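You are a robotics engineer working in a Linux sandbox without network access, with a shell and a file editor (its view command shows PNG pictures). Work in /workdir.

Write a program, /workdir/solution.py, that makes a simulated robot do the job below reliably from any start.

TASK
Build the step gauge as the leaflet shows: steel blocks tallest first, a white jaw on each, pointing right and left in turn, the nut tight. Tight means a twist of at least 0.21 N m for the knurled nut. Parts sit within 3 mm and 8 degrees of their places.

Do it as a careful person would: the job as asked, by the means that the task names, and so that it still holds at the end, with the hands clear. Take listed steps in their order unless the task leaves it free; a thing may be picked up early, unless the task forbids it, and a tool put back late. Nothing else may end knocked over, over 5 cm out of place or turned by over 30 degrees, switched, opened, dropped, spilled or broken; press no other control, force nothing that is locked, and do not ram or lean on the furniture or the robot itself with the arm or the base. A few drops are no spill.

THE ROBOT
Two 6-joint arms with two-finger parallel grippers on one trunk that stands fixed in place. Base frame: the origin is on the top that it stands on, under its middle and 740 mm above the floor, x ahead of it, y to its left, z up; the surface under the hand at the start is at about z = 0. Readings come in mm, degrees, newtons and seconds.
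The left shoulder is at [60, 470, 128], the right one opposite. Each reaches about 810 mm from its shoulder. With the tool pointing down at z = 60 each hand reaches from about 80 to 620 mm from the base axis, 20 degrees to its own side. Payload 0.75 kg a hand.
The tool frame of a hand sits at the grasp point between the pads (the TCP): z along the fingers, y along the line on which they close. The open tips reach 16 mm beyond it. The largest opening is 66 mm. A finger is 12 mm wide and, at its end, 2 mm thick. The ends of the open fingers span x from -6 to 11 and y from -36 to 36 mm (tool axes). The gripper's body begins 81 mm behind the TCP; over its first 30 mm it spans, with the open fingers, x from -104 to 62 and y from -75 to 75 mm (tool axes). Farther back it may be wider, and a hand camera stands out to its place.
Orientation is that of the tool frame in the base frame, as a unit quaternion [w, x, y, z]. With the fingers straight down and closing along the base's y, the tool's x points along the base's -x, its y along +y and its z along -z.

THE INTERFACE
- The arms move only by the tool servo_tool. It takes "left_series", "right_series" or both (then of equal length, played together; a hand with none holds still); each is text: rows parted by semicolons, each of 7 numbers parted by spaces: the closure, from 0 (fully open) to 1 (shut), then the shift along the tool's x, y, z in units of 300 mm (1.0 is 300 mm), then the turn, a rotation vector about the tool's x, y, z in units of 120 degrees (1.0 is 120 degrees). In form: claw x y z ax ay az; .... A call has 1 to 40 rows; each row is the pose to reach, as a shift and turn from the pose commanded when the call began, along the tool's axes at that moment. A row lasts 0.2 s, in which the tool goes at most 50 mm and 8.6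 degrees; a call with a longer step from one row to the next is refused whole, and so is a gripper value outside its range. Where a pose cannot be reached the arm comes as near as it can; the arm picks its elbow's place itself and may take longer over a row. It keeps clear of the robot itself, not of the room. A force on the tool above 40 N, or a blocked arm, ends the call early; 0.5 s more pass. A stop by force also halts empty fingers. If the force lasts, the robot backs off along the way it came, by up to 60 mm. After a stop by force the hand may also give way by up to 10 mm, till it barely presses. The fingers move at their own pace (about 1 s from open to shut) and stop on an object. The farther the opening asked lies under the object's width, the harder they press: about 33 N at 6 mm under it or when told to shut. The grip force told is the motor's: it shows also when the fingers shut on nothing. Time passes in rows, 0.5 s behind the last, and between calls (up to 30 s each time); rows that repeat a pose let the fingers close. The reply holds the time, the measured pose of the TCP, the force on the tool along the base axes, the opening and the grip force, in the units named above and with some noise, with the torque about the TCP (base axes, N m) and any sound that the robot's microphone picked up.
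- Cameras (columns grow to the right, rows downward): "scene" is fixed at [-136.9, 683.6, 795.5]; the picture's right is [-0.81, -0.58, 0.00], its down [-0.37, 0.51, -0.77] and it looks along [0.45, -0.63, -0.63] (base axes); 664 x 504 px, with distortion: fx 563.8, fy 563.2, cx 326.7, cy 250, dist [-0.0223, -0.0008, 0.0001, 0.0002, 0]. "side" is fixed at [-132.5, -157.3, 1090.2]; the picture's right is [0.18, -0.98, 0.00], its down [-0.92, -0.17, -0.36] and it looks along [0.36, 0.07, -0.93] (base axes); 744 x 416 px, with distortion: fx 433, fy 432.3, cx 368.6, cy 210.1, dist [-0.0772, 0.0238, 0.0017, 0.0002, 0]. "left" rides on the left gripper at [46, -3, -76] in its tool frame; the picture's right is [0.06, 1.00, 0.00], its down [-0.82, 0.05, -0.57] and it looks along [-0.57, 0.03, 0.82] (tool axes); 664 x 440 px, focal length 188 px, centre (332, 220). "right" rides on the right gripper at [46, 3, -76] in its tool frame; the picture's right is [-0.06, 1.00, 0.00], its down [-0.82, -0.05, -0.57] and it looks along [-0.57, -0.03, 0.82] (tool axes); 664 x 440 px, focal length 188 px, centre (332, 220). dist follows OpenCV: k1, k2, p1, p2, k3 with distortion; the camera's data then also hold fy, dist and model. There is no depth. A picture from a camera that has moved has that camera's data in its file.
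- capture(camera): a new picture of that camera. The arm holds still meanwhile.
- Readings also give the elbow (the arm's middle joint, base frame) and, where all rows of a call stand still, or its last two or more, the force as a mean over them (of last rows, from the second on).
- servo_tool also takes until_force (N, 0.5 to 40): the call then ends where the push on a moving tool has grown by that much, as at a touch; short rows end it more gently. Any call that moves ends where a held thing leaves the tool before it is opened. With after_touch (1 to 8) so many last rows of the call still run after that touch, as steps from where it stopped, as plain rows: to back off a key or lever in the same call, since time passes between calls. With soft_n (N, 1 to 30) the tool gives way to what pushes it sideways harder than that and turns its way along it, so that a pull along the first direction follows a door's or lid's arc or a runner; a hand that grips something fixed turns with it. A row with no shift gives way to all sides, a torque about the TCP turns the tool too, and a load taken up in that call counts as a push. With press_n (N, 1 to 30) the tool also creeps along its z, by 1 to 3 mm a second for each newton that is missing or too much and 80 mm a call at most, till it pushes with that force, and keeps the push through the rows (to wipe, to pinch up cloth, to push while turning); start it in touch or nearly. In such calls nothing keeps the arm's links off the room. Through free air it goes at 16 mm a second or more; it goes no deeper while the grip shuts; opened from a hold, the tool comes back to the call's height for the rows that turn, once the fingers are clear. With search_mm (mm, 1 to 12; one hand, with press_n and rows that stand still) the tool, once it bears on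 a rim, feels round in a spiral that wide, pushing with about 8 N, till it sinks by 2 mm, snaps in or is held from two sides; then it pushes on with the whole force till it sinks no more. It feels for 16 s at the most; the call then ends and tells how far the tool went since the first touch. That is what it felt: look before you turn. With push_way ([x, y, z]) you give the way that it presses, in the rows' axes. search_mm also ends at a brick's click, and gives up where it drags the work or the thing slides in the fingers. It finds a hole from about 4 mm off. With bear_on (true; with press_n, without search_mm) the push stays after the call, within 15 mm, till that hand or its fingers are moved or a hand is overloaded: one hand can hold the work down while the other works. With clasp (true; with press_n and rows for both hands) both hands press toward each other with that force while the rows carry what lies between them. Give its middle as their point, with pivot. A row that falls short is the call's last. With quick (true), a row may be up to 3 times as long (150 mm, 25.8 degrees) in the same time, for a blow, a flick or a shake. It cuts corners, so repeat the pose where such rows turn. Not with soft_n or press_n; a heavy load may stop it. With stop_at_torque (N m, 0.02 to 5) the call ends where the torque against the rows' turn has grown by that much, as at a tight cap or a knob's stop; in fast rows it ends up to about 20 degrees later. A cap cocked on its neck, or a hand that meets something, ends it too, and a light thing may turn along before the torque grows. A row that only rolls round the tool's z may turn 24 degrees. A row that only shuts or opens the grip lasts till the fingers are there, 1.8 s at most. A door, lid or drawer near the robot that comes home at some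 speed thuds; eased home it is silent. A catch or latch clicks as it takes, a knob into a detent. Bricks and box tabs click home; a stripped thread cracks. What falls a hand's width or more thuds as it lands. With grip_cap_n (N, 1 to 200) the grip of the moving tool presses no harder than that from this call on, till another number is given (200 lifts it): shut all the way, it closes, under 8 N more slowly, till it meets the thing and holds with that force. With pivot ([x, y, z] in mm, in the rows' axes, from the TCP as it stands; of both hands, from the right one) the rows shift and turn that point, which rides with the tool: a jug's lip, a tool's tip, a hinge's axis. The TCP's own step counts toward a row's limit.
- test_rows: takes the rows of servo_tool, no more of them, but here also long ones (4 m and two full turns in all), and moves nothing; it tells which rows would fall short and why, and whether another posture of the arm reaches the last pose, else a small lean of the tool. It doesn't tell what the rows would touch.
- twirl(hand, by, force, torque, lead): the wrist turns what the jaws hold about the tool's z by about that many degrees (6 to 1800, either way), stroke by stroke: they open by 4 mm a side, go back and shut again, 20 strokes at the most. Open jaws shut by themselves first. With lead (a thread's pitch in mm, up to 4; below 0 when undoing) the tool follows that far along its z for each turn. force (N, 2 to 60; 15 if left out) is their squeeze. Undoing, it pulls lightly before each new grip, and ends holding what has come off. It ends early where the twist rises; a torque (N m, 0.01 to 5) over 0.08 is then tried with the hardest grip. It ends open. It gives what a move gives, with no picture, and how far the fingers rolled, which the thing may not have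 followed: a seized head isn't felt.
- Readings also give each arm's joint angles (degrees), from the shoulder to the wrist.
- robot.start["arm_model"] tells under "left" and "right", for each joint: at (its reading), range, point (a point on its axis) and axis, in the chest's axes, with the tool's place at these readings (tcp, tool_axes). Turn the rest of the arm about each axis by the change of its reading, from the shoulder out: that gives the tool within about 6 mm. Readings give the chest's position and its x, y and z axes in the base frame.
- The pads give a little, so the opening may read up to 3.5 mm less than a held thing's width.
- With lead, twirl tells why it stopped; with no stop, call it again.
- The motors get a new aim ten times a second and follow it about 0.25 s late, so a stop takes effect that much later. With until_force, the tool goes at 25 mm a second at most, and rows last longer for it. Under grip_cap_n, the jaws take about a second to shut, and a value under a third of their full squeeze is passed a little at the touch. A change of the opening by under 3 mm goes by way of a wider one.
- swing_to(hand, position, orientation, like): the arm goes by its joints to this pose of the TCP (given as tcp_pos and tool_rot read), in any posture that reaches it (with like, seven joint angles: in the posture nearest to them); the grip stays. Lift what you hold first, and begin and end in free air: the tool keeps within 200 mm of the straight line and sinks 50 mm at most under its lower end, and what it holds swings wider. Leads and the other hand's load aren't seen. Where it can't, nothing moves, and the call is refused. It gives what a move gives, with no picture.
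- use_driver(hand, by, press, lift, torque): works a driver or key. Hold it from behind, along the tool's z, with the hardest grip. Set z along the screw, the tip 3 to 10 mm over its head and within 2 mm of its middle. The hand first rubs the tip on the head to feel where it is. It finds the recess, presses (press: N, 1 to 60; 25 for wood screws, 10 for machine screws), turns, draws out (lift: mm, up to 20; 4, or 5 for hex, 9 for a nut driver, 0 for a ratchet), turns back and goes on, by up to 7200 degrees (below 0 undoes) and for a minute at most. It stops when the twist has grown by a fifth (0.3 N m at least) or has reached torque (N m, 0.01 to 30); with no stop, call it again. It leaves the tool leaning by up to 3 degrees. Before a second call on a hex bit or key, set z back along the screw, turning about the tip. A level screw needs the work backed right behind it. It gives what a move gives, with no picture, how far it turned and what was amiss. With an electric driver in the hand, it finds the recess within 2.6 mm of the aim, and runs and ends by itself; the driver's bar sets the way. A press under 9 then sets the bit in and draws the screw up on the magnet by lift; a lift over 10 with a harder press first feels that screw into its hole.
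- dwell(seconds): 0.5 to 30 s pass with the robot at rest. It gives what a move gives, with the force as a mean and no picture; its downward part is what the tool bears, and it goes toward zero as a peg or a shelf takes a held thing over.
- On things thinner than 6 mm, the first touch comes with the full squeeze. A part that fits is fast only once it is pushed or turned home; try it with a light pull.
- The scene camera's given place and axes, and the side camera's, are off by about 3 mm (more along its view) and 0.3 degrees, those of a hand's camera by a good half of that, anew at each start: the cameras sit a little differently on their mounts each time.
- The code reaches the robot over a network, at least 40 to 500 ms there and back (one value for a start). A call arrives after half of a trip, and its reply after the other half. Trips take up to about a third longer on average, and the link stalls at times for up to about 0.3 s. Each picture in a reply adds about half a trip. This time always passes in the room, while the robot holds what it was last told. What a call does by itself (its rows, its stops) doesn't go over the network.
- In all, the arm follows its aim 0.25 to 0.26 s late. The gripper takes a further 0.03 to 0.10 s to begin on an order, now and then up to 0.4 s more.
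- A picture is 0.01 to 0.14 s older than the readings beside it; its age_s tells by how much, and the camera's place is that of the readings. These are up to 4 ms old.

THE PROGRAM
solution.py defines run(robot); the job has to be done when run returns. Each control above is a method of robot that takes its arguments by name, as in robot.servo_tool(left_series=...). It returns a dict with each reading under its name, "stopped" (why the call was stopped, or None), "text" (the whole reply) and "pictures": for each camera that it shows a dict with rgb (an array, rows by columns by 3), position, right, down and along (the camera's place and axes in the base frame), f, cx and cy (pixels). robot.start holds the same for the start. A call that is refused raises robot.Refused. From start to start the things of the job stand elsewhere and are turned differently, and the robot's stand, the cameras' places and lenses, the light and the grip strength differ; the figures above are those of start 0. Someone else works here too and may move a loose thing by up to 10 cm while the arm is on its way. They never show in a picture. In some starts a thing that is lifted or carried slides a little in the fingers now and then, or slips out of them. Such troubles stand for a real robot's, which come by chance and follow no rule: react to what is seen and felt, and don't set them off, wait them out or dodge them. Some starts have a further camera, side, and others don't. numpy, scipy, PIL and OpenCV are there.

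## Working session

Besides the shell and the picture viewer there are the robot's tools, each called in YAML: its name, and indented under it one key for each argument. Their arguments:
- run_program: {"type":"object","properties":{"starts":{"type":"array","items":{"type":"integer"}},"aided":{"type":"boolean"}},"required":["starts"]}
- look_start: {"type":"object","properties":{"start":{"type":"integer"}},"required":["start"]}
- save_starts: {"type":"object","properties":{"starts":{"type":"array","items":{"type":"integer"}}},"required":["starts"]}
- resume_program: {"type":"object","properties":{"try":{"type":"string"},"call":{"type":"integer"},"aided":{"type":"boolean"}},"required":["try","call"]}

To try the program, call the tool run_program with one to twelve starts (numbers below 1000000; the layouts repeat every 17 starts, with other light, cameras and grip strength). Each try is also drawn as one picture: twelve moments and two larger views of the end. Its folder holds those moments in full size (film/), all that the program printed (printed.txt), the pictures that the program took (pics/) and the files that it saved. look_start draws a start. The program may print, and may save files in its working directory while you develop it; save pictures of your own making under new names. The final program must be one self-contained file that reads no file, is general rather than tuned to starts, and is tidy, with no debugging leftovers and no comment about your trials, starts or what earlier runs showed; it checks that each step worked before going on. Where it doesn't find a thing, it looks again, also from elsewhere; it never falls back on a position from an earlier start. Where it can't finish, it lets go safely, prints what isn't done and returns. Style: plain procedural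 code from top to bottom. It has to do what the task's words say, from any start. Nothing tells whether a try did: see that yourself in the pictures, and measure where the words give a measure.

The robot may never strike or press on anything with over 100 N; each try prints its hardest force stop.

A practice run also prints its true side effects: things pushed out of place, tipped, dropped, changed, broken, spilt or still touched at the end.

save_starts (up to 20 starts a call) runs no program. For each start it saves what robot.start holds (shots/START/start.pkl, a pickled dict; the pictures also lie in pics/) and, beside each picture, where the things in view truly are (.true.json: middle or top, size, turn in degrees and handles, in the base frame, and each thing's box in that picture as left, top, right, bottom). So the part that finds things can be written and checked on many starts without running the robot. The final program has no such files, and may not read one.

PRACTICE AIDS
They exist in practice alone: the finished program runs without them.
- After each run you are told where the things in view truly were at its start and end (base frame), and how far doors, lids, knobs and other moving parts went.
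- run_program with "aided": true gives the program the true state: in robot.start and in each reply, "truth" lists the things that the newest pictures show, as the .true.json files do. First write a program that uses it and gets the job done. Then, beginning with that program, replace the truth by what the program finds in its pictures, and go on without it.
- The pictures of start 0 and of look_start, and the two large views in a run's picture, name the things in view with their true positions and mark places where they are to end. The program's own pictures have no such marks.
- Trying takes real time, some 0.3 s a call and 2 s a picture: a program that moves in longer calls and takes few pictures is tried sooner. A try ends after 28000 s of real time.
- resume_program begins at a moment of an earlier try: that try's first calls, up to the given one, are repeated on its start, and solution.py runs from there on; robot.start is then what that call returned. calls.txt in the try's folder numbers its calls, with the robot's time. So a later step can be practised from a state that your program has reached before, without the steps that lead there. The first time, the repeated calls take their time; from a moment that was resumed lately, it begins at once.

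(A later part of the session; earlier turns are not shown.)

```bash
cd /workdir && cat src/p3_see.py src/p4_plan.py src/p5_cal.py
```

```text
# ---------------------------------------------------------------- pictures

FINGER = [solid([(x, side * y, z) for x, z, thick in ((-3, 17.5, 3.5), (11, 17.5, 3.5), (-17, -60, 24),
                                                      (29, -45, 24), (29, -64, 24))
                 for y in (-1, thick)]) for side in (-1, 1)]


def tone_of(light):
    """Edges are placed in linear light, but weighed on this evener scale."""
    return 3.6 * light ** 0.227


def make_shot(picture):
    light = cv2.GaussianBlur(((picture["rgb"].astype(np.float32) + 10) / 265) ** 2.2, (0, 0), 0.6)
    return Record(pose=camera_pose(picture), focal=np.array([picture["f"], picture.get("fy", picture["f"])]),
                  centre=np.array([picture["cx"], picture["cy"]]) - 0.5, lens=picture.get("dist"),
                  rgb=picture["rgb"], light=light, blind=[], edge_maps=None, materials=None)


def look(arm):
    """A picture from the hand, placed by the calibrated arm; the fingers are masked."""
    shot = make_shot(arm.robot.capture(camera=arm.name)["pictures"][arm.name])
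    shot.arm, shot.read, shot.width = arm, arm.read, arm.width
    place_shot(shot)
    return shot


def place_shot(shot):
    shot.tool = tool_at(shot.arm, shot.read + shot.arm.offsets)
    shot.pose = shot.tool @ shot.arm.camera
    shot.blind = [placed(finger, shot.tool @ shift(0, side * shot.width / 2, 0))
                  for finger, side in zip(FINGER, (-1, 1))]


def project(shot, points):
    local = (points - shot.pose[:3, 3]) @ shot.pose[:3, :3]
    flat = local[..., :2] / np.maximum(local[..., 2:], 1.0)
    if shot.lens is not None:
        k1, k2, p1, p2, k3 = shot.lens
        x, y = flat[..., :1], flat[..., 1:]
        r2 = np.minimum(x * x + y * y, 2)
        flat = flat * (1 + k1 * r2 + k2 * r2 ** 2 + k3 * r2 ** 3) + np.concatenate(
            [2 * p1 * x * y + p2 * (r2 + 2 * x * x), p1 * (r2 + 2 * y * y) + 2 * p2 * x * y], -1)
    return flat * shot.focal + shot.centre


def hidden(points, eye, planes, shrink=0.0):
    """Which points have the convex solid between them and the eye."""
    a = points @ planes[:, :3].T + (planes[:, 3] + shrink)
    b = planes[:, :3] @ eye + planes[:, 3] + shrink
    share = a / (a - b + 1e-9)
    enter = np.where(a > 0, np.where(b > 0, 2, share), 0).max(1)
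    leave = np.where((b > 0) & (a <= 0), share, 1).min(1)
    return enter < leave


def in_view(shot, points, others=()):
    pixels = project(shot, points)
    seen = ((pixels > 2) & (pixels < np.array(shot.rgb.shape[1::-1]) - 3)).all(1)
    for planes in shot.blind + list(others):
        seen &= ~hidden(points, shot.pose[:3, 3], planes)
    return seen


def solids_of(things):
    return [placed(planes, thing.pose) for thing in things for planes in thing.shape.solids]


def outline(shot, shape, pose, others=()):
    """Middles and half spans of the shape's edge pieces that this picture shows."""
    eye = carry(inverse(pose), shot.pose[:3, 3])
    edges = [shape.edges]
    for radius, low, high, pieces in shape.posts:
        spread = np.arccos(min(1, radius / np.hypot(eye[0], eye[1])))
        for angle in np.arctan2(eye[1], eye[0]) + np.array([spread, -spread]):
            x, y = radius * np.cos(angle), radius * np.sin(angle)
            edges.append(line((x, y, low), (x, y, high), pieces))
    edges = np.vstack(edges)
    for planes in shape.solids:
        edges = edges[~hidden(edges[:, :3], eye, planes, 0.3)]
    points = carry(pose, edges[:, :3])
    seen = in_view(shot, points, others)
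    return points[seen], edges[seen, 3:] @ pose[:3, :3].T


def match_edges(shot, points, spans, nudge, reach):
    """For each edge piece: its normal, the distance to the picture's edge, and the trust in it."""
    pixels = project(shot, points)
    along = project(shot, points + spans) - pixels
    length = norm(along) + 1e-9
    normal = np.stack([-along[:, 1], along[:, 0]], 1) / length[:, None]
    limit = max(2, np.ceil(2 * reach)) + 1
    steps = np.arange(-limit, limit + 0.1, 0.5)
    probes = ((pixels + nudge)[:, None, None] + steps[None, :, None, None] * normal[:, None, None]
              + np.array([-0.7, 0, 0.7])[None, None, :, None] * along[:, None, None])
    lights = cv2.remap(shot.light, probes.reshape(len(points), -1, 2).astype(np.float32), None,
                       cv2.INTER_LINEAR, borderMode=cv2.BORDER_REPLICATE)
    lights = lights.reshape(len(points), len(steps), 3, 3).mean(2)
    slope, tones = norm(lights[:, 2:] - lights[:, :-2]), tone_of(lights)
    before, here, after = slope[:, :-2], slope[:, 1:-1], slope[:, 2:]
    is_peak = (here > before) & (here >= after)
    places = steps[2:-2] + 0.25 * is_peak * (before - after) / np.minimum(before - 2 * here + after, -1e-9)
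    peak = norm(tones[:, 3:-1] - tones[:, 1:-3])
    near = np.exp(-0.5 * (places / reach) ** 2) * is_peak
    best = (np.arange(len(points)), (near * (peak + 0.1) * peak ** 2 / (peak ** 2 + 0.01)).argmax(1))
    trust = near[best] * peak[best] ** 2 / (peak[best] ** 2 + 0.004)
    return pixels, normal, places[best], trust, np.minimum(1, length / 1.5)


def fit(shots, shape, guess, turn_slack, slack, start=None, axes=np.eye(4), others=(), pivot=None,
        reaches=(3, 2.5, 2, 1.5, 1, 1)):
    """Fit a shape's edges to the pictures; gives the pose and the share of edges found.

    The slacks tell how far the pose may lie from the guess, about and along the given axes.
    With several pictures each may also be nudged by a pixel or two."""
    pose = guess if start is None else start
    pivot = shape.middle if pivot is None else pivot
    axes = axes[:3, :3]
    nudges = np.zeros((len(shots), 2))
    stiffness = 1 / np.concatenate([np.broadcast_to(turn_slack, 3), np.broadcast_to(slack, 3),
                                    np.full(nudges.size, 1.2 if len(shots) > 1 else 1e-3)]) ** 2
    score = 0.0
    for reach in reaches:
        middle, blocks = carry(pose, pivot), []
        for k, shot in enumerate(shots):
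            points, spans = outline(shot, shape, pose, others)
            if len(points) < 4:
                continue
            pixels, normal, miss, trust, size = match_edges(shot, points, spans, nudges[k], reach)
            gain = ((project(shot, points + 0.1 * np.eye(3)[:, None]) - pixels) * normal).sum(2).T * 10
            rows = np.zeros((len(points), len(stiffness)))
            rows[:, :3] = np.radians(np.cross(points - middle, gain)) @ axes
            rows[:, 3:6] = gain @ axes
            rows[:, 6 + 2 * k:8 + 2 * k] = normal
            blocks.append((rows, miss, trust, size))
        if not blocks:
            return guess, 0.0
        rows, miss, trust, size = (np.concatenate(part) for part in zip(*blocks))
        drift = np.concatenate([turn_of(pose @ inverse(guess)) @ axes,
                                (middle - carry(guess, pivot)) @ axes, nudges.ravel()])
        step = np.zeros(len(stiffness))
        for spread in (1.5, 0.7, 0.4):
            weighed = rows.T * (3 * trust * size / (1 + ((miss - rows @ step) / (spread * reach)) ** 2))
            step = np.linalg.solve(weighed @ rows + np.diag(stiffness), weighed @ miss - stiffness * drift)
        pose = frame(axes @ step[3:6]) @ turned(pose, axes @ step[:3], middle)
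        nudges += step[6:].reshape(-1, 2)
        score = (trust * size).sum() / (size.sum() + 3)
    return pose, score


def support(shots, shape, pose, others=()):
    """Edges found less edges missed: a fair measure between poses that show different numbers of edges."""
    total = 0.0
    for shot in shots:
        points, spans = outline(shot, shape, pose, others)
        if len(points):
            *_, trust, size = match_edges(shot, points, spans, 0, 1)
            total += size @ (trust - 0.3)
    return total


def edge_maps(shot):
    """Edge strength for eight directions, smeared a little."""
    if shot.edge_maps is None:
        dx, dy = (cv2.Sobel(tone_of(shot.light), cv2.CV_32F, *order, scale=0.125) for order in ((1, 0), (0, 1)))
        across = [norm(dx * np.float32(np.cos(a)) + dy * np.float32(np.sin(a))) for a in np.arange(8) * np.pi / 8]
        clean = [np.maximum(across[k - 4] - across[k], 0) for k in range(8)]
        shot.edge_maps = np.array([cv2.GaussianBlur(e * e / (e * e + 0.01), (0, 0), 1.0) for e in clean], np.float16)
    return shot.edge_maps


def scan(shots, shape, pose, moves, others=()):
    """The best of many small moves of a pose, by the edges that it then lies on."""
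    total, count, middle = np.zeros(len(moves)), 3, carry(pose, shape.middle)
    for shot in shots:
        points, spans = outline(shot, shape, pose, others)
        maps, pixels = edge_maps(shot), project(shot, points)
        along = project(shot, points + spans) - pixels
        way = np.round(heading(along.T) / 22.5).astype(int) % 8
        at = np.round(pixels[:, None] + project(shot, middle + moves) - project(shot, middle)).astype(int)
        size = np.minimum(1, norm(along) / 1.5)
        total += size @ maps[way[:, None], at[..., 1].clip(0, maps.shape[1] - 1), at[..., 0].clip(0, maps.shape[2] - 1)]
        count += size.sum()
    return frame(moves[total.argmax()]) @ pose, total.max() / count


def table_moves(radius, step):
    steps = np.arange(-radius, radius + 0.1, step)
    return grid(steps, steps, [0])


def best_few(results, count):
    return sorted(results, key=lambda result: -result[1])[:count]


# ---------------------------------------------------------------- keeping clear

def box_points(low, high, step=14):
    points = grid(*(np.linspace(a, b, int((b - a) / step) + 2) for a, b in zip(low, high)))
    return points[((points == low) | (points == high)).any(1)]


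HAND_POINTS = np.vstack([box_points(*box) for box in (
    ((-15, -75, -112), (15, 75, -81)), ((-35, -45, -108), (-15, 45, -98)), ((-104, -26, -140), (-55, 26, -106)),
    ((15, -9, -90), (62, 9, -68)))] + [box_points((-38, -32, -235), (28, 32, -112), 20)])
FINGER_POINTS = np.array([(x, y, z) for z in (15.5, 12, 8, 2, -6, -16, -28, -40, -52, -66, -80)
                          for x in np.linspace(max(-25, 0.34 * (z - 20)), min(27, 0.28 * (48 - z)), 4)
                          for y in (0, min(21, 2 + 0.3 * (15.5 - z)))])
FOREARM_POINTS = box_points((-32, -38, 60), (32, 38, FOREARM + 25), 24)


def finger_points(opening):
    one = FINGER_POINTS + (0, opening / 2, 0)
    return np.vstack([one, one * (1, -1, 1)])


def gaps(points, thing):
    """Distance of each point from a thing's boxes; below 0 inside."""
    local = carry(inverse(thing.pose), points)
    outs = [np.maximum(low - local, local - high) for low, high in thing.shape.boxes]
    return np.min([norm(np.maximum(out, 0)) + np.minimum(out.max(1), 0) for out in outs], 0)


def distance(points, things):
    """Least distance of the points from the things and from the table."""
    least = points[:, 2].min()
    low, high = points.min(0), points.max(0)
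    for thing in things:
        if max((thing.low - high).max(), (low - thing.high).max()) < max(least, 0):
            least = min(least, gaps(points, thing).min())
    return least


def make_thing(shape, pose):
    thing = Record(shape=shape)
    move_thing(thing, pose)
    return thing


def move_thing(thing, pose):
    corners = carry(pose, grid(*zip(thing.shape.low, thing.shape.high)))
    thing.pose, thing.low, thing.high, thing.middle = pose, corners.min(0), corners.max(0), corners.mean(0)


def body_room(arm, joints, things):
    """Free room round the gripper's body and the forearm."""
    elbow, _, tool = links(arm, joints)
    return distance(np.vstack([carry(tool, HAND_POINTS), carry(elbow, FOREARM_POINTS)]), things)


def free_room(arm, joints, things, opening, cargo=None):
    """Free room round the whole hand, with the points of what it carries."""
    points = finger_points(opening) if cargo is None else np.vstack([finger_points(opening), cargo])
    return min(body_room(arm, joints, things), distance(carry(tool_at(arm, joints), points), things))


def cargo_points(shape, hold):
    return carry(hold, box_points(shape.low, shape.high, 10))


def lifted(arm, joints):
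    """The joints themselves, then poses above them, drawn in toward the shoulder if need be."""
    pose = tool_at(arm, joints)
    inward = (arm.shoulder - pose[:3, 3]) * (1, 1, 0)
    inward /= norm(inward)
    poses = [frame(inward * pull + (0, 0, lift)) @ pose
             for lift, pull in ((30, 0), (30, 40), (70, 0), (70, 70), (130, 0), (130, -50), (130, 110),
                                (200, 0), (200, -70), (200, 80), (200, 180), (20, 120), (60, 200))]
    stops = [joints_for(arm, p) for p in poses if p[2, 3] < 340]
    return [joints] + [s for s in stops if joint_room(s) > 0 and abs(s[5] - joints[5]) < 90]


def travel(arm, goal, things):
    """Go to a pose by the shortest way that keeps clear of the things."""
    first, last = joints_now(arm), joints_for(arm, goal)
    cargo = None if arm.load is None else cargo_points(arm.load, arm.hold)
    opening = max(arm.opening, arm.width)
    known = {}

    def room(joints):
        return min(free_room(arm, joints, things, opening, cargo), 25 + elbow_room(joints))

    def length(a, b):
        return np.abs(b - a) @ (9, 9, 6, 3, 3, 1.2)

    def leg(a, b):
        key = a.tobytes() + b.tobytes()
        if key not in known:
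            known[key] = 0
            for share in np.linspace(0, 1, int(length(a, b) / 22) + 3)[1:]:
                joints = a + share * (b - a)
                wanted = min(25, *(start + 0.08 * length(joints, end) - 3 for end, start in ends))
                known[key] = min(known[key], room(joints) - wanted)
                if known[key] < -12:
                    break
        return known[key]

    ends = [(first, room(first)), (last, room(last))]
    ways = [[first, a, b, last] for a in lifted(arm, first) for b in lifted(arm, last)]
    ways += [[first, a, arm.home, b, last] for _, a, b, _ in ways]
    ways.sort(key=lambda way: sum(map(length, way, way[1:])))
    best, best_lack = None, -12
    for way in ways:
        lack = 0
        for a, b in zip(way, way[1:]):
            if lack > best_lack and a is not b:
                lack = min(lack, leg(a, b))
        if lack > best_lack:
            best, best_lack = way, lack
        if lack == 0:
            break
    if best is None:
        raise Trouble(f"no clear way for the {arm.name} arm")
    for a, b in zip(best, best[1:]):
        if a is not b and not follow(arm, [b]):
            raise Trouble(f"the {arm.name} arm was stopped on its way")
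    settle(arm, goal, within=3, tries=2)


def fixture(name, pose, *boxes):
    return make_thing(make_shape(name, [np.zeros((0, 6))], [box_solid(*box) for box in boxes], boxes), pose)


def make_cell(robot):
    """All that is known: the robot's own frame, and a space to keep out of till the things in it are found."""
    arms = [make_arm(robot, name) for name in ("left", "right")]
    foot = [((-x, -y, 0), (x, y, 88)) for x, y in ((112, 28), (100, 58), (82, 82), (58, 100), (28, 112))]
    column = ((-40, -40, 0), (40, 40, 190))
    own = [fixture("mast", np.eye(4), ((-60, -40, 0), (52, 40, 70)), ((-85, -55, 0), (30, 55, 130)),
                   ((-130, -40, 130), (5, 40, 700)))]
    own += [fixture("pedestal", frame(arm.shoulder * (1, 1, 0)), column, *foot) for arm in arms]
    unseen = fixture("unseen", np.eye(4), ((0, -350, 0), (800, 350, 200)), ((400, -560, 0), (800, 560, 265)))
    return Record(robot=robot, arms=arms, frame=own, walls=[], leaflet=unseen, base=unseen, boards=[],
                  parts=[], built=[], failed=[], mapped=False, surveys=0, placer=None, unchecked=False, twists=[])


def obstacles(cell, but=None):
    things = cell.frame + cell.walls + cell.boards + [cell.leaflet, cell.base] + cell.built + cell.parts
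    return [thing for thing in things if thing is not but]


def move_base(cell, pose):
    for part in cell.built:
        move_thing(part, pose @ inverse(cell.base.pose) @ part.pose)
    cell.base = make_thing(BASE, pose)


def park(cell, arm):
    if np.abs(joints_now(arm) - arm.home).max() > 6:
        travel(arm, tool_at(arm, arm.home), obstacles(cell))


def go(cell, arm, goal, more=()):
    """Travel to a pose, with the other arm out of the way."""
    for other in cell.arms:
        if other is not arm:
            park(cell, other)
    travel(arm, goal, obstacles(cell) + list(more))


def viewpoints(arm, target, span, leans, things, margin, ways=(0, -45, 45, -90, 90)):
    """Tool poses, in reach and clear of things, from which the target lies straight ahead of the camera."""
    side, poses = heading(arm.shoulder - target), []
    for way, lean, roll in grid(ways, leans, (0, -50, 50, -100, 100)):
        pose = (frame(target, (0, 0, side + way)) @ about_y(lean) @ about_z(180 + roll - way) @ DOWN
                @ shift(-46, 0, 76 - span))
        joints = joints_for(arm, pose)
        if joint_room(joints) > 8 and free_room(arm, joints, things, WIDEST) > margin:
            poses.append(pose)
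    return poses


def spread_out(arm, poses, count):
    """A few of the poses, as different as can be, in the order of the wrist's roll."""
    joints = np.array([joints_for(arm, pose) for pose in poses]).reshape(-1, 6) * (2, 1, 1, 1.5, 1.5, 0.5)
    chosen = [0][:len(poses)]
    while len(chosen) < min(count, len(poses)):
        chosen.append(norm(joints[:, None] - joints[chosen]).min(1).argmax())
    return [poses[k] for k in sorted(chosen, key=lambda k: joints[k, 5])]

# ---------------------------------------------------------------- calibration

FINGER_OUTLINE = [((9.1, 15.1), (-1.2, 15.3), 3), ((-1.2, 15.3), (-13.1, -55.3), 14),
                  ((4.7, -6.5), (-5.1, -57.3), 10), ((4.7, -6.5), (15.8, -47.6), 6), ((9.1, 15.1), (27.4, -42.8), 10)]
OPEN_FINGERS = make_shape("fingers", [line((a[0], y, a[1]), (b[0], y, b[1]), pieces) for y in (-33, 33)
                                      for a, b, pieces in FINGER_OUTLINE], [], [((-1, -33, -30), (9, 33, 15))])


def camera_by_fingers(arm, shots):
    """Where the camera sits on the hand, from how it sees the open fingers."""
    views = [Record(**{**vars(shot), "pose": arm.told, "blind": []}) for shot in shots]
    lens = arm.told[:3, 3]
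    fits = [fit([view], OPEN_FINGERS, np.eye(4), 0.2, 3, start=frame(move), pivot=lens, reaches=(5, 4, 3, 2, 1.5, 1, 1))
            for view in views for move in grid((-1.5, 1.5), (-1.5, 1.5), (-2, 2))]
    good = [pose for pose, score in fits if score > 0.9 * best_few(fits, 1)[0][1]]
    return inverse(frame(np.median([p[:3, 3] for p in good], 0), np.median([turn_of(p) for p in good], 0))) @ arm.told


def sight_base(shot, guess, others=(), radius=40):
    """The base as a hand's picture shows it, when the hand's pose is known only roughly."""
    leans = (-5, -2.5, 0, 2.5, 5) if radius > 20 else (-1.5, 0, 1.5)
    moves = table_moves(radius, 2.5)
    found = [scan([shot], BASE, turned(guess, turn, guess[:3, 3]), moves, others)
             for turn in grid(leans, leans, (-6, -2, 2, 6) if radius > 20 else (-2, 0, 2))]
    return best_few([fit([shot], BASE, pose, 6, 15, others=others, reaches=(4, 3, 3, 2, 2, 1.5, 1, 1))
                     for pose, _ in best_few(found, 8)], 1)[0]


def adjust(arms, views, anchor):
    """Find the joints' offsets and the base's pose that agree with all views of the base."""
    def base_pose(values):
        return shift(*values[:2], 0) @ anchor @ about_z(values[2])

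    def misses(values):
        offsets = dict(zip((arm.name for arm in arms), values[3:].reshape(-1, 6)))
        result = [values / np.concatenate([(6, 6, 2)] + [(3, 0.7, 0.7, 4, 3, 3)] * len(arms))]
        for view in views:
            arm = view.shot.arm
            camera = tool_at(arm, view.shot.read + offsets[arm.name]) @ arm.camera
            miss = inverse(base_pose(values)) @ camera @ view.seen
            result += [turn_of(miss) / 0.4, (carry(miss, BASE.middle) - BASE.middle) / 1.6]
        return np.concatenate(result)

    rough = least_squares(misses, np.zeros(3 + 6 * len(arms)), loss="soft_l1").x
    values = least_squares(misses, rough, loss="cauchy", f_scale=2).x
    for arm, offsets in zip(arms, values[3:].reshape(-1, 6)):
        arm.offsets = offsets
    return base_pose(values), norm(misses(values)[len(values):].reshape(-1, 6))


def calibrate(cell):
    """Each hand looks at the base from several sides; the arms' errors follow from that."""
    anchor, views = cell.base.pose, []
    for arm in cell.arms:
        goals = viewpoints(arm, carry(anchor, (0, 5, 55)), 250, (20, 32, 45), obstacles(cell), 45)
        if len(goals) < 3:
            raise Trouble(f"the {arm.name} hand cannot look at the base")
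        set_fingers(arm, WIDEST)
        shots = []
        for goal in spread_out(arm, goals, 5):
            go(cell, arm, goal)
            shots.append(look(arm))
        arm.camera = camera_by_fingers(arm, shots[:3])
        for shot in shots:
            place_shot(shot)
            pose, score = sight_base(shot, anchor, solids_of(cell.built))
            views.append(Record(shot=shot, seen=inverse(shot.pose) @ pose, score=score))
    pose, misses = adjust(cell.arms, [view for view in views if view.score > 0.5], anchor)
    for view in views:
        place_shot(view.shot)
        again, score = sight_base(view.shot, pose, solids_of(cell.built), radius=10)
        if score > view.score - 0.03:
            view.seen, view.score = inverse(view.shot.pose) @ again, score
    log('cal',np.array([v.score for v in views])) #DEV
    views = [view for view in views if view.score > 0.5]
    pose, misses = adjust(cell.arms, views, anchor)
    log('  miss',misses.round(1),'moved',(pose-anchor)[:2,3],*[a.offsets.round(1) for a in cell.arms]) #DEV
    if any(sum(view.shot.arm is arm and miss < 5 for view, miss in zip(views, misses)) < 3 for arm in cell.arms):
        for arm in cell.arms:
            arm.offsets = np.zeros(6)
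        raise Trouble("the views of the base do not agree")
    move_base(cell, pose)
```

```bash
cd /workdir && cat src/p6_a_survey.py src/p6_b_find.py
```

```text
# ---------------------------------------------------------------- surveying the table

def rise_home(cell):
    for arm in cell.arms:
        tool = tool_now(arm)
        follow(arm, [joints_for(arm, shift(0, 0, max(0, CRUISE - tool[2, 3])) @ tool)])
        follow(arm, [arm.home])


def survey(cell):
    """Pictures of the whole table from high above, each time from other places."""
    shots, (swing, stretch) = [], ((0, 0), (-9, 25), (8, 10))[cell.surveys % 3]
    cell.surveys += 1
    for arm in cell.arms:
        park(cell, arm)
        set_fingers(arm, WIDEST)
        inward = -np.sign(arm.shoulder[1])
        for turn, reach, lean, roll in ((10, 290, 0, 90), (25, 420, 10, 0), (48, 470, 15, 0), (70, 410, 10, 0),
                                        (50, 295, 0, 0), (92, 290, 0, -90)):
            go(cell, arm, frame(arm.shoulder * (1, 1, 0), (0, 0, inward * (turn + swing)))
               @ frame((reach + stretch, 0, CRUISE + 10), (0, -lean, 0)) @ about_z(inward * roll) @ DOWN)
            shots.append(look(arm))
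        park(cell, arm)
    return shots


def fixed_shots(robot):
    return [make_shot(robot.capture(camera=name)["pictures"][name])
            for name in ("scene", "side") if name in robot.start["pictures"]]


MAP_STEP = 3
MAP_X, MAP_Y = np.arange(-120, 780, MAP_STEP), np.arange(-570, 571, MAP_STEP)
MAP_POINTS = grid(MAP_X, MAP_Y, [0])
TABLE, WOOD, BRASS, PALE, DARK, ELSE = range(6)
# Red and blue against green, in logarithms and as they differ from the table's top.
TINTS = np.array([(0, 0), (0.55, -0.13), (0.5, -0.57), (0.28, 0.21)], np.float32)


def materials(shot):
    """What each pixel shows, by its colour beside the table's."""
    if shot.materials is None:
        red, green, blue = np.log(shot.rgb.astype(np.float32) + 10).transpose(2, 0, 1)
        colour = cv2.GaussianBlur(np.dstack([red - green, blue - green, green]), (0, 0), 0.7)
        points = MAP_POINTS[(MAP_POINTS[:, 0] > -30) & (MAP_POINTS[:, 0] < 560)][::37]
        column, row = project(shot, points[facing(shot, points)]).astype(int).T
        samples = colour[row, column]
        colour -= np.median(samples[samples[:, 0] < np.percentile(samples[:, 0], 10) + 0.1], 0)
        apart = norm(colour[:, :, None, :2] - TINTS)
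        shot.materials = np.where(apart.min(2) > 0.35, ELSE, apart.argmin(2)).astype(np.int8)
        shot.materials[(shot.materials == PALE) & (colour[..., 2] < -0.15)] = DARK
    return shot.materials


def facing(shot, points):
    """Which points a picture shows at a useful angle."""
    rays = points - shot.pose[:3, 3]
    good = rays @ getattr(shot, "tool", shot.pose)[:3, 2] > 0.57 * norm(rays)
    good[good] = in_view(shot, points[good])
    return good


def overhead(shots, height, others=()):
    """For each material, a map of the share of pictures that show it at this height.

    Near pictures count most, and where they show one of the other solids they don't count."""
    points = MAP_POINTS + (0, 0, height)
    votes = np.zeros((len(points), ELSE + 1), np.float32)
    for shot in shots:
        eye, seen = shot.pose[:3, 3], np.flatnonzero(facing(shot, points))
        for planes in others:
            seen = seen[~hidden(eye + (points[seen] - eye) * eye[2] / (eye[2] - height), eye, planes, -5)]
        column, row = project(shot, points[seen]).round().astype(int).T
        votes[seen, materials(shot)[row, column]] += (400 / norm(points[seen] - eye)) ** 6
    total = votes.sum(1).reshape(len(MAP_X), -1)
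    return votes.T.reshape(-1, *total.shape) / (total + 1e-9)


def rectangle_fits(field, length, width, rim):
    """For each place of a map, how well a rectangle stands out there from its rim, and at which angle."""
    reach = int((np.hypot(length, width) / 2 + 2 * rim) / MAP_STEP)
    offsets = grid(*[np.arange(-reach, reach + 1) * MAP_STEP] * 2, [0])
    angles, responses = np.arange(0, 90 if length == width else 180, min(15, 600 // length + 2)), []
    for angle in angles:
        out = (np.abs(carry(about_z(-angle), offsets)[:, :2]) - (length / 2, width / 2)).max(1)
        inner, outer = out < 0, (out > 0.2 * rim) & (out < rim)
        kernel = (inner / inner.sum() - outer / outer.sum()).reshape(2 * reach + 1, -1)
        responses.append(cv2.filter2D(field.astype(np.float32), -1, kernel, borderType=cv2.BORDER_CONSTANT))
    return np.max(responses, 0).ravel(), angles[np.argmax(responses, 0).ravel()]


def rectangles(field, length, width, rim, count=1):
    """The poses and strengths of the best rectangles of this size in a map."""
    response, angles = rectangle_fits(field, length, width, rim)
    found = []
    for _ in range(count):
        k = response.argmax()
        found.append((frame(MAP_POINTS[k], (0, 0, angles[k])), response[k]))
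        response[norm(MAP_POINTS - MAP_POINTS[k]) < width] = -1
    return found


def fit_flat(shots, shape, guess, radius, others=()):
    """Fit a thing that stands on the table, from a rough guess."""
    found = [scan(shots, shape, guess @ about_z(angle), table_moves(radius, 2), others) for angle in range(-6, 7, 2)]
    return best_few([fit(shots, shape, pose, (0.3, 0.3, 4), (8, 8, 2), others=others)
                     for pose, _ in best_few(found, 2)], 1)[0]


def flat(pose):
    return frame((*pose[:2, 3], 0), (0, 0, heading(pose[:, 0])))


def clear_of(things, margin):
    """A map that is true farther than the margin from the things."""
    return np.all([gaps(MAP_POINTS, thing) > margin for thing in things], 0).reshape(len(MAP_X), -1)


def find_leaflet(cell, shots):
    shares = overhead(shots, 0)
    pose, _ = rectangles(shares[PALE] - shares[TABLE] - shares[WOOD], 420, 193, 30)[0]
    pose = pose if pose[:3, 1] @ pose[:3, 3] > 0 else pose @ about_z(180)
    fitted, score = fit_flat(shots_of(shots, pose[:3, 3]), LEAFLET, pose, 14)
    log('leaflet %.2f'%score,pose[:2,3],fitted[:2,3].round(),round(heading(fitted[:,0]))) #DEV
    cell.leaflet = make_thing(LEAFLET, flat(fitted) if score > 0.5 else pose)
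    back = cell.leaflet.high[0]
    cell.walls = [fixture("wall", np.eye(4), box) for box in (
        ((back, -700, 0), (back + 99, 700, 800)), ((-200, -700, 0), (800, -565, 800)), ((-200, 565, 0), (800, 700, 800)))]


def find_base(cell, shots):
    """Find the dark plate in the hands' pictures, then its edges in the fixed cameras' too."""
    shares = overhead(shots, PLATE_TOP - 5)
    field = (shares[DARK] - 0.5 * shares[TABLE]) * clear_of(cell.frame + [cell.leaflet], 15)
    guess, strength = rectangles(field, 120, 75, 25)[0]
    near = sorted(shots, key=lambda shot: norm(shot.pose[:3, 3] - guess[:3, 3]))[:4]
    views = fixed_shots(cell.robot) + near
    ways = [[fit_flat([view], BASE, guess @ about_z(flip), 30) for view in views] for flip in (0, 180)]
    fits = max(ways, key=lambda way: sum(support([view], BASE, pose) for view, (pose, _) in zip(views, way)))
    log('base %.2f'%strength,[round(sum(support([view], BASE, pose) for view, (pose, _) in zip(views, way))) for way in ways],np.array([f[1] for f in fits])) #DEV
    good = [pose for pose, score in fits if score > 0.55]
    if strength < 0.6 or len(good) < 2:
        raise Trouble("the base is not to be seen")
    moves = [inverse(good[0]) @ pose for pose in good]
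    middle = frame(np.median([move[:3, 3] for move in moves], 0), np.median([turn_of(move) for move in moves], 0))
    move_base(cell, flat(good[0] @ middle))


def find_boards(cell, shots):
    shares = overhead(shots, 10)
    field = (shares[WOOD] - shares[TABLE]) * clear_of(cell.frame + [cell.leaflet], 0)
    cell.boards = []
    for shape in (JAW_BOARD, BLOCK_BOARD):
        pose, strength = rectangles(field, *2 * shape.high[:2], 15)[0]
        if strength > 0.9:
            guesses = [pose, pose @ about_z(90)] if shape is BLOCK_BOARD else [pose]
            pose, score = best_few([fit_flat(shots_of(shots, pose[:3, 3]), shape, guess, 8) for guess in guesses], 1)[0]
            log(shape.name,'%.2f %.2f'%(strength,score)) #DEV
            cell.boards.append(make_thing(shape, flat(pose)))


def shots_of(shots, point, count=3):
    """The nearest pictures that show a point."""
    showing = [shot for shot in shots if facing(shot, np.array([point]))[0]]
    return sorted(showing, key=lambda shot: norm(shot.pose[:3, 3] - point))[:count]


def patch_map(cell, shots):
    """For each place of the map, how much it looks like the middle of a loose part."""
    others = solids_of([cell.frame[0], cell.leaflet] + cell.built)
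    responses = []
    for height in (9, 19, 30, 41):
        shares = overhead(shots, height, others)
        responses += [rectangle_fits(shares[PALE] + 1.2 * shares[BRASS], 18, 18, 12)[0],
                      1.2 * rectangle_fits(shares[PALE], 62, 18, 12)[0] * (height < 25)]
    within = (np.abs(MAP_POINTS[:, :2] - (265, 0)) < (305, 490)).all(1)
    return np.max(responses, 0) * within * clear_of(cell.frame + [cell.leaflet], 8).ravel()


# ---------------------------------------------------------------- telling parts apart

ORDER = [shape for block in BLOCKS for shape in (block, JAW)] + [NUT]


def tinted(shot):
    """The picture by its colour ratios, in which mirroring steel stands out from what it mirrors."""
    red, green, blue = np.log(shot.rgb.astype(np.float32) + 10).transpose(2, 0, 1)
    tone = cv2.GaussianBlur(np.dstack([2 * (red - green), 2 * (blue - green), 0.3 * green]) + 20, (0, 0), 0.7)
    return Record(**{**vars(shot), "light": (tone / 3.6) ** (1 / 0.227), "edge_maps": None})


def resting(shape, turn, place):
    """The shape, turned, with its middle over the place and its lowest corner on the table."""
    pose = turn @ frame(-shape.middle)
    return shift(*place[:2], -make_thing(shape, pose).low[2]) @ pose


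def grounds(cell, place, margin):
    """The heights on which something can rest within a margin of this place."""
    levels = {0}
    for thing in cell.boards + [cell.base]:
        local = carry(inverse(thing.pose), place)[:2]
        for low, high in thing.shape.boxes:
            outside = np.maximum(low[:2] - local, local - high[:2]).max()
            if high[2] <= PLATE_TOP and outside < margin:
                levels = {high[2]} if outside < -margin else levels | {high[2]}
    return np.array(sorted(levels))


def judged(shots, shape, pose, others):
    """How well the pictures bear a pose out, when each may shift it a little."""
    fits = [fit([shot], shape, pose, 0.5, 1, others=others, reaches=(2, 1.5, 1)) for shot in shots]
    return Record(shape=shape, pose=pose, each=[one for one, _ in fits], score=np.mean([score for _, score in fits]),
                  merit=sum(support([shot], shape, one, others) for shot, (one, _) in zip(shots, fits)))


def best_of(findings):
    return max(findings, key=lambda finding: finding.merit)


def search(shots, shape, turns, place, radius, heights, others, lean_slack, keep):
    """Try the shape at these turns round a place, then fit and judge the likeliest."""
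    steps = np.arange(-radius, radius + 0.1, 1.5)
    moves = grid(steps, steps, heights)
    found = best_few([scan(shots, shape, resting(shape, turn, place), moves, others) for turn in turns], keep)
    poses = [fit(shots, shape, pose, (lean_slack, lean_slack, 6), (4, 4, 2.5), others=others,
                 reaches=(4, 3, 3, 2, 1.5, 1, 1))[0] for pose, _ in found]
    return [judged(shots, shape, pose, others) for pose in poses]


def hole_merit(shots, finding, turn):
    """How well the pictures show the bore's mouths, with the shape turned about its middle."""
    mouths = Record(edges=finding.shape.edges[-20:], solids=finding.shape.solids, posts=())
    return sum(support([shot], mouths, pose @ turn) for shot, pose in zip(shots, finding.each))


def with_hole_seen(shots, finding, turns):
    """Of the turns that leave a shape's outline as it is, take the one that has its bore in the right place."""
    turns = [turned(np.eye(4), turn, finding.shape.middle) for turn in turns]
    log('      hole',[round(hole_merit(shots, finding, turn),1) for turn in turns]) #DEV
    finding.pose = finding.pose @ max(turns, key=lambda turn: hole_merit(shots, finding, turn))
    return finding


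def identify_jaw(shots, place, others):
    rough = best_of(search(shots, JAW, [about_z(a) for a in range(0, 180, 6)], place, 21, (0, 8, 16), others, 8, 4))
    turns = [about_z(heading(rough.pose[:, 0]) + a) @ about_y(b) @ about_x(c)
             for a, b, c in grid((-5, 0, 5), range(-33, 34, 11), (-32, -16, 0, 16, 32))]
    findings = search(shots, JAW, turns, carry(rough.pose, JAW.middle), 6, (0, 2.5, 5, 8, 12, 16), others, 8, 10)
    return with_hole_seen(shots, best_of(findings + [rough]), [(0, 0, 0), (0, 0, 180)])


def identify_block(cell, shots, shapes, place, others):
    """The best pose for each of these blocks: standing, lying or, failing that, leaning."""
    tints, findings = [tinted(shot) for shot in shots], []
    heights = np.add.outer(grounds(cell, place, 16), (-2, 0, 2)).ravel()
    for shape in shapes:
        for turns in ([about_z(a) for a in range(0, 90, 9)], [about_z(a) @ about_x(90) for a in range(0, 180, 9)]):
            for finding in search(tints, shape, turns, place, 15, heights, others, 1, 2):
                block = make_thing(shape, finding.pose)
                finding.merit -= 0.3 * np.abs(grounds(cell, block.middle, 5) - block.low[2]).min() ** 2
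                findings.append(finding)
    log('      flat %.2f %.0f'%(best_of(findings).score,best_of(findings).merit)) #DEV
    if best_of(findings).score < 0.6:
        turns = [about_z(a) @ about_x(b) for a, b in grid(range(0, 360, 10), (15, 30, 45, 60, 75))]
        for shape in shapes:
            for finding in search(tints, shape, turns, place, 12, (0, 3), others, 8, 4):
                finding.merit *= 0.9
                if np.abs(finding.pose[2, :3]).max() < 0.975:
                    findings.append(finding)
    best = [best_of([finding for finding in findings if finding.shape is shape]) for shape in shapes]
    return [with_hole_seen(shots, finding, [(0, 0, 0), (90, 0, 0), (0, 90, 0)]) if finding.shape.height == 24 else finding
            for finding in best]


def identify_nut(cell, shots, place, others):
    heights = np.add.outer(grounds(cell, place, 16), (-2, 0, 2)).ravel()
    standing, lying = [np.eye(4), about_x(180)], [about_z(a) @ about_y(-90) for a in range(0, 360, 12)]
    findings = [finding for turns in (standing, lying)
                for finding in search(shots, NUT, turns, place, 15, heights, others, 2, 2)]
    log('      nut',[(round(f.merit),round(f.score,2),round(lean_of(f.pose))) for f in findings]) #DEV
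    return best_of(findings)


def others_near(cell, point, but=None):
    things = cell.boards + [cell.leaflet, cell.base] + cell.built + cell.parts
    return solids_of([thing for thing in things if thing is not but and gaps(np.array([point]), thing)[0] < 120])


def close_shots(cell, target, span, leans, count, toward=(0, 0, 1)):
    """Pictures of a place from several sides, by the nearer hand; the fingers stay above all loose parts."""
    carpet = fixture("carpet", np.eye(4), ((-200, -600, 0), (800, 600, 44)))
    things, span = obstacles(cell) + [carpet], span + 10 * ((cell.surveys - 1) % 3)
    for cramped, arm in itertools.product((False, True), sorted(cell.arms, key=lambda arm: norm(arm.shoulder - target))):
        goals = viewpoints(arm, target, span, leans, things, 10)
        if cramped:
            goals += viewpoints(arm, target, span + 25, (14, 26, 38), things, 10, range(0, 360, 45))
        goals = [goal for goal in goals if ((goal @ arm.camera)[:3, 3] - target) @ toward > 30]
        if len(goals) >= count + 3 * (not cramped):
            shots = []
            for goal in spread_out(arm, goals, count):
                go(cell, arm, goal, [carpet])
                shots.append(look(arm))
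            return shots
    return []


def examine(cell, place, wanted):
    """Look at a place from near by; gives a finding for each of the wanted shapes that it may be."""
    try:
        shots = close_shots(cell, place + (0, 0, 15), 150, (28, 42), 3)
    except Trouble as trouble:
        print(f"Passing over a place: {trouble}.")
        return []
    for s in shots: keep('close %d %d'%tuple(place[:2]),s) #DEV
    return identify(cell, shots, place, wanted) if shots else []


def identify(cell, shots, place, wanted):
    others = [] if not cell.parts else solids_of(cell.parts) + solids_of([cell.base])
    near = (norm(MAP_POINTS - place) < 14).reshape(len(MAP_X), -1)
    blocks, findings = [shape for shape in BLOCKS if any(shape is one for one in wanted)], []
    if overhead(shots, 16)[BRASS][near].mean() > 0.2:
        findings = [identify_nut(cell, shots, place, others)]
    else:
        findings = [identify_jaw(shots, place, others)]
        if blocks and findings[0].score < 0.7:
            findings = max(findings, identify_block(cell, shots, blocks, place, others), key=lambda some: best_of(some).merit)
    return findings if best_of(findings).score > 0.4 else []


def missing(cell):
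    """The shapes that are neither built in, nor held, nor known to lie somewhere."""
    known = [part.shape for part in cell.built + cell.parts] + [arm.load for arm in cell.arms]
    return [shape for k, shape in enumerate(ORDER)
            if sum(shape is one for one in ORDER[:k + 1]) > sum(shape is one for one in known)]


def take_stock(cell, shots):
    """Forget the parts that have gone from their places, and examine new patches till no part is missing."""
    def under(part):
        return gaps(MAP_POINTS + (0, 0, part.middle[2]), part)

    patches = patch_map(cell, shots)
    cell.parts = [part for part in cell.parts if patches[under(part) < 2].max() > 0.45]
    wanted, blocks = missing(cell), []
    for part in cell.parts:
        patches[under(part) < 12] = 0
    for _ in range(len(wanted) + 6):
        if patches.max() < (0.45 if len(missing(cell)) > len(blocks) else 0.65):
            break
        place = MAP_POINTS[patches.argmax()]
        strength=patches.max() #DEV
        patches[norm(MAP_POINTS - place) < 20] = 0
        findings = examine(cell, place, wanted)
        log('  patch %.2f'%strength,place[:2],[(f.shape.name[:3],round(f.merit),round(f.score,2)) for f in findings],'' if not findings else (carry(best_of(findings).pose,best_of(findings).shape.middle).round(),round(heading(best_of(findings).pose[:,0])),round(lean_of(best_of(findings).pose)))) #DEV
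        if findings:
            part = make_thing(best_of(findings).shape, best_of(findings).pose)
            patches[under(part) < 12] = 0
            if any(norm(part.middle - other.middle) < 15 for other in cell.parts + [block for block, _ in blocks]):
                continue
            if part.shape is JAW or part.shape is NUT:
                cell.parts.append(part)
            else:
                blocks.append((part, findings))
    if blocks:
        merits = [[finding.merit for finding in findings] for _, findings in blocks]
        for row, column in zip(*linear_sum_assignment(merits, maximize=True)):
            cell.parts.append(make_thing(blocks[row][1][column].shape, blocks[row][1][column].pose))
```

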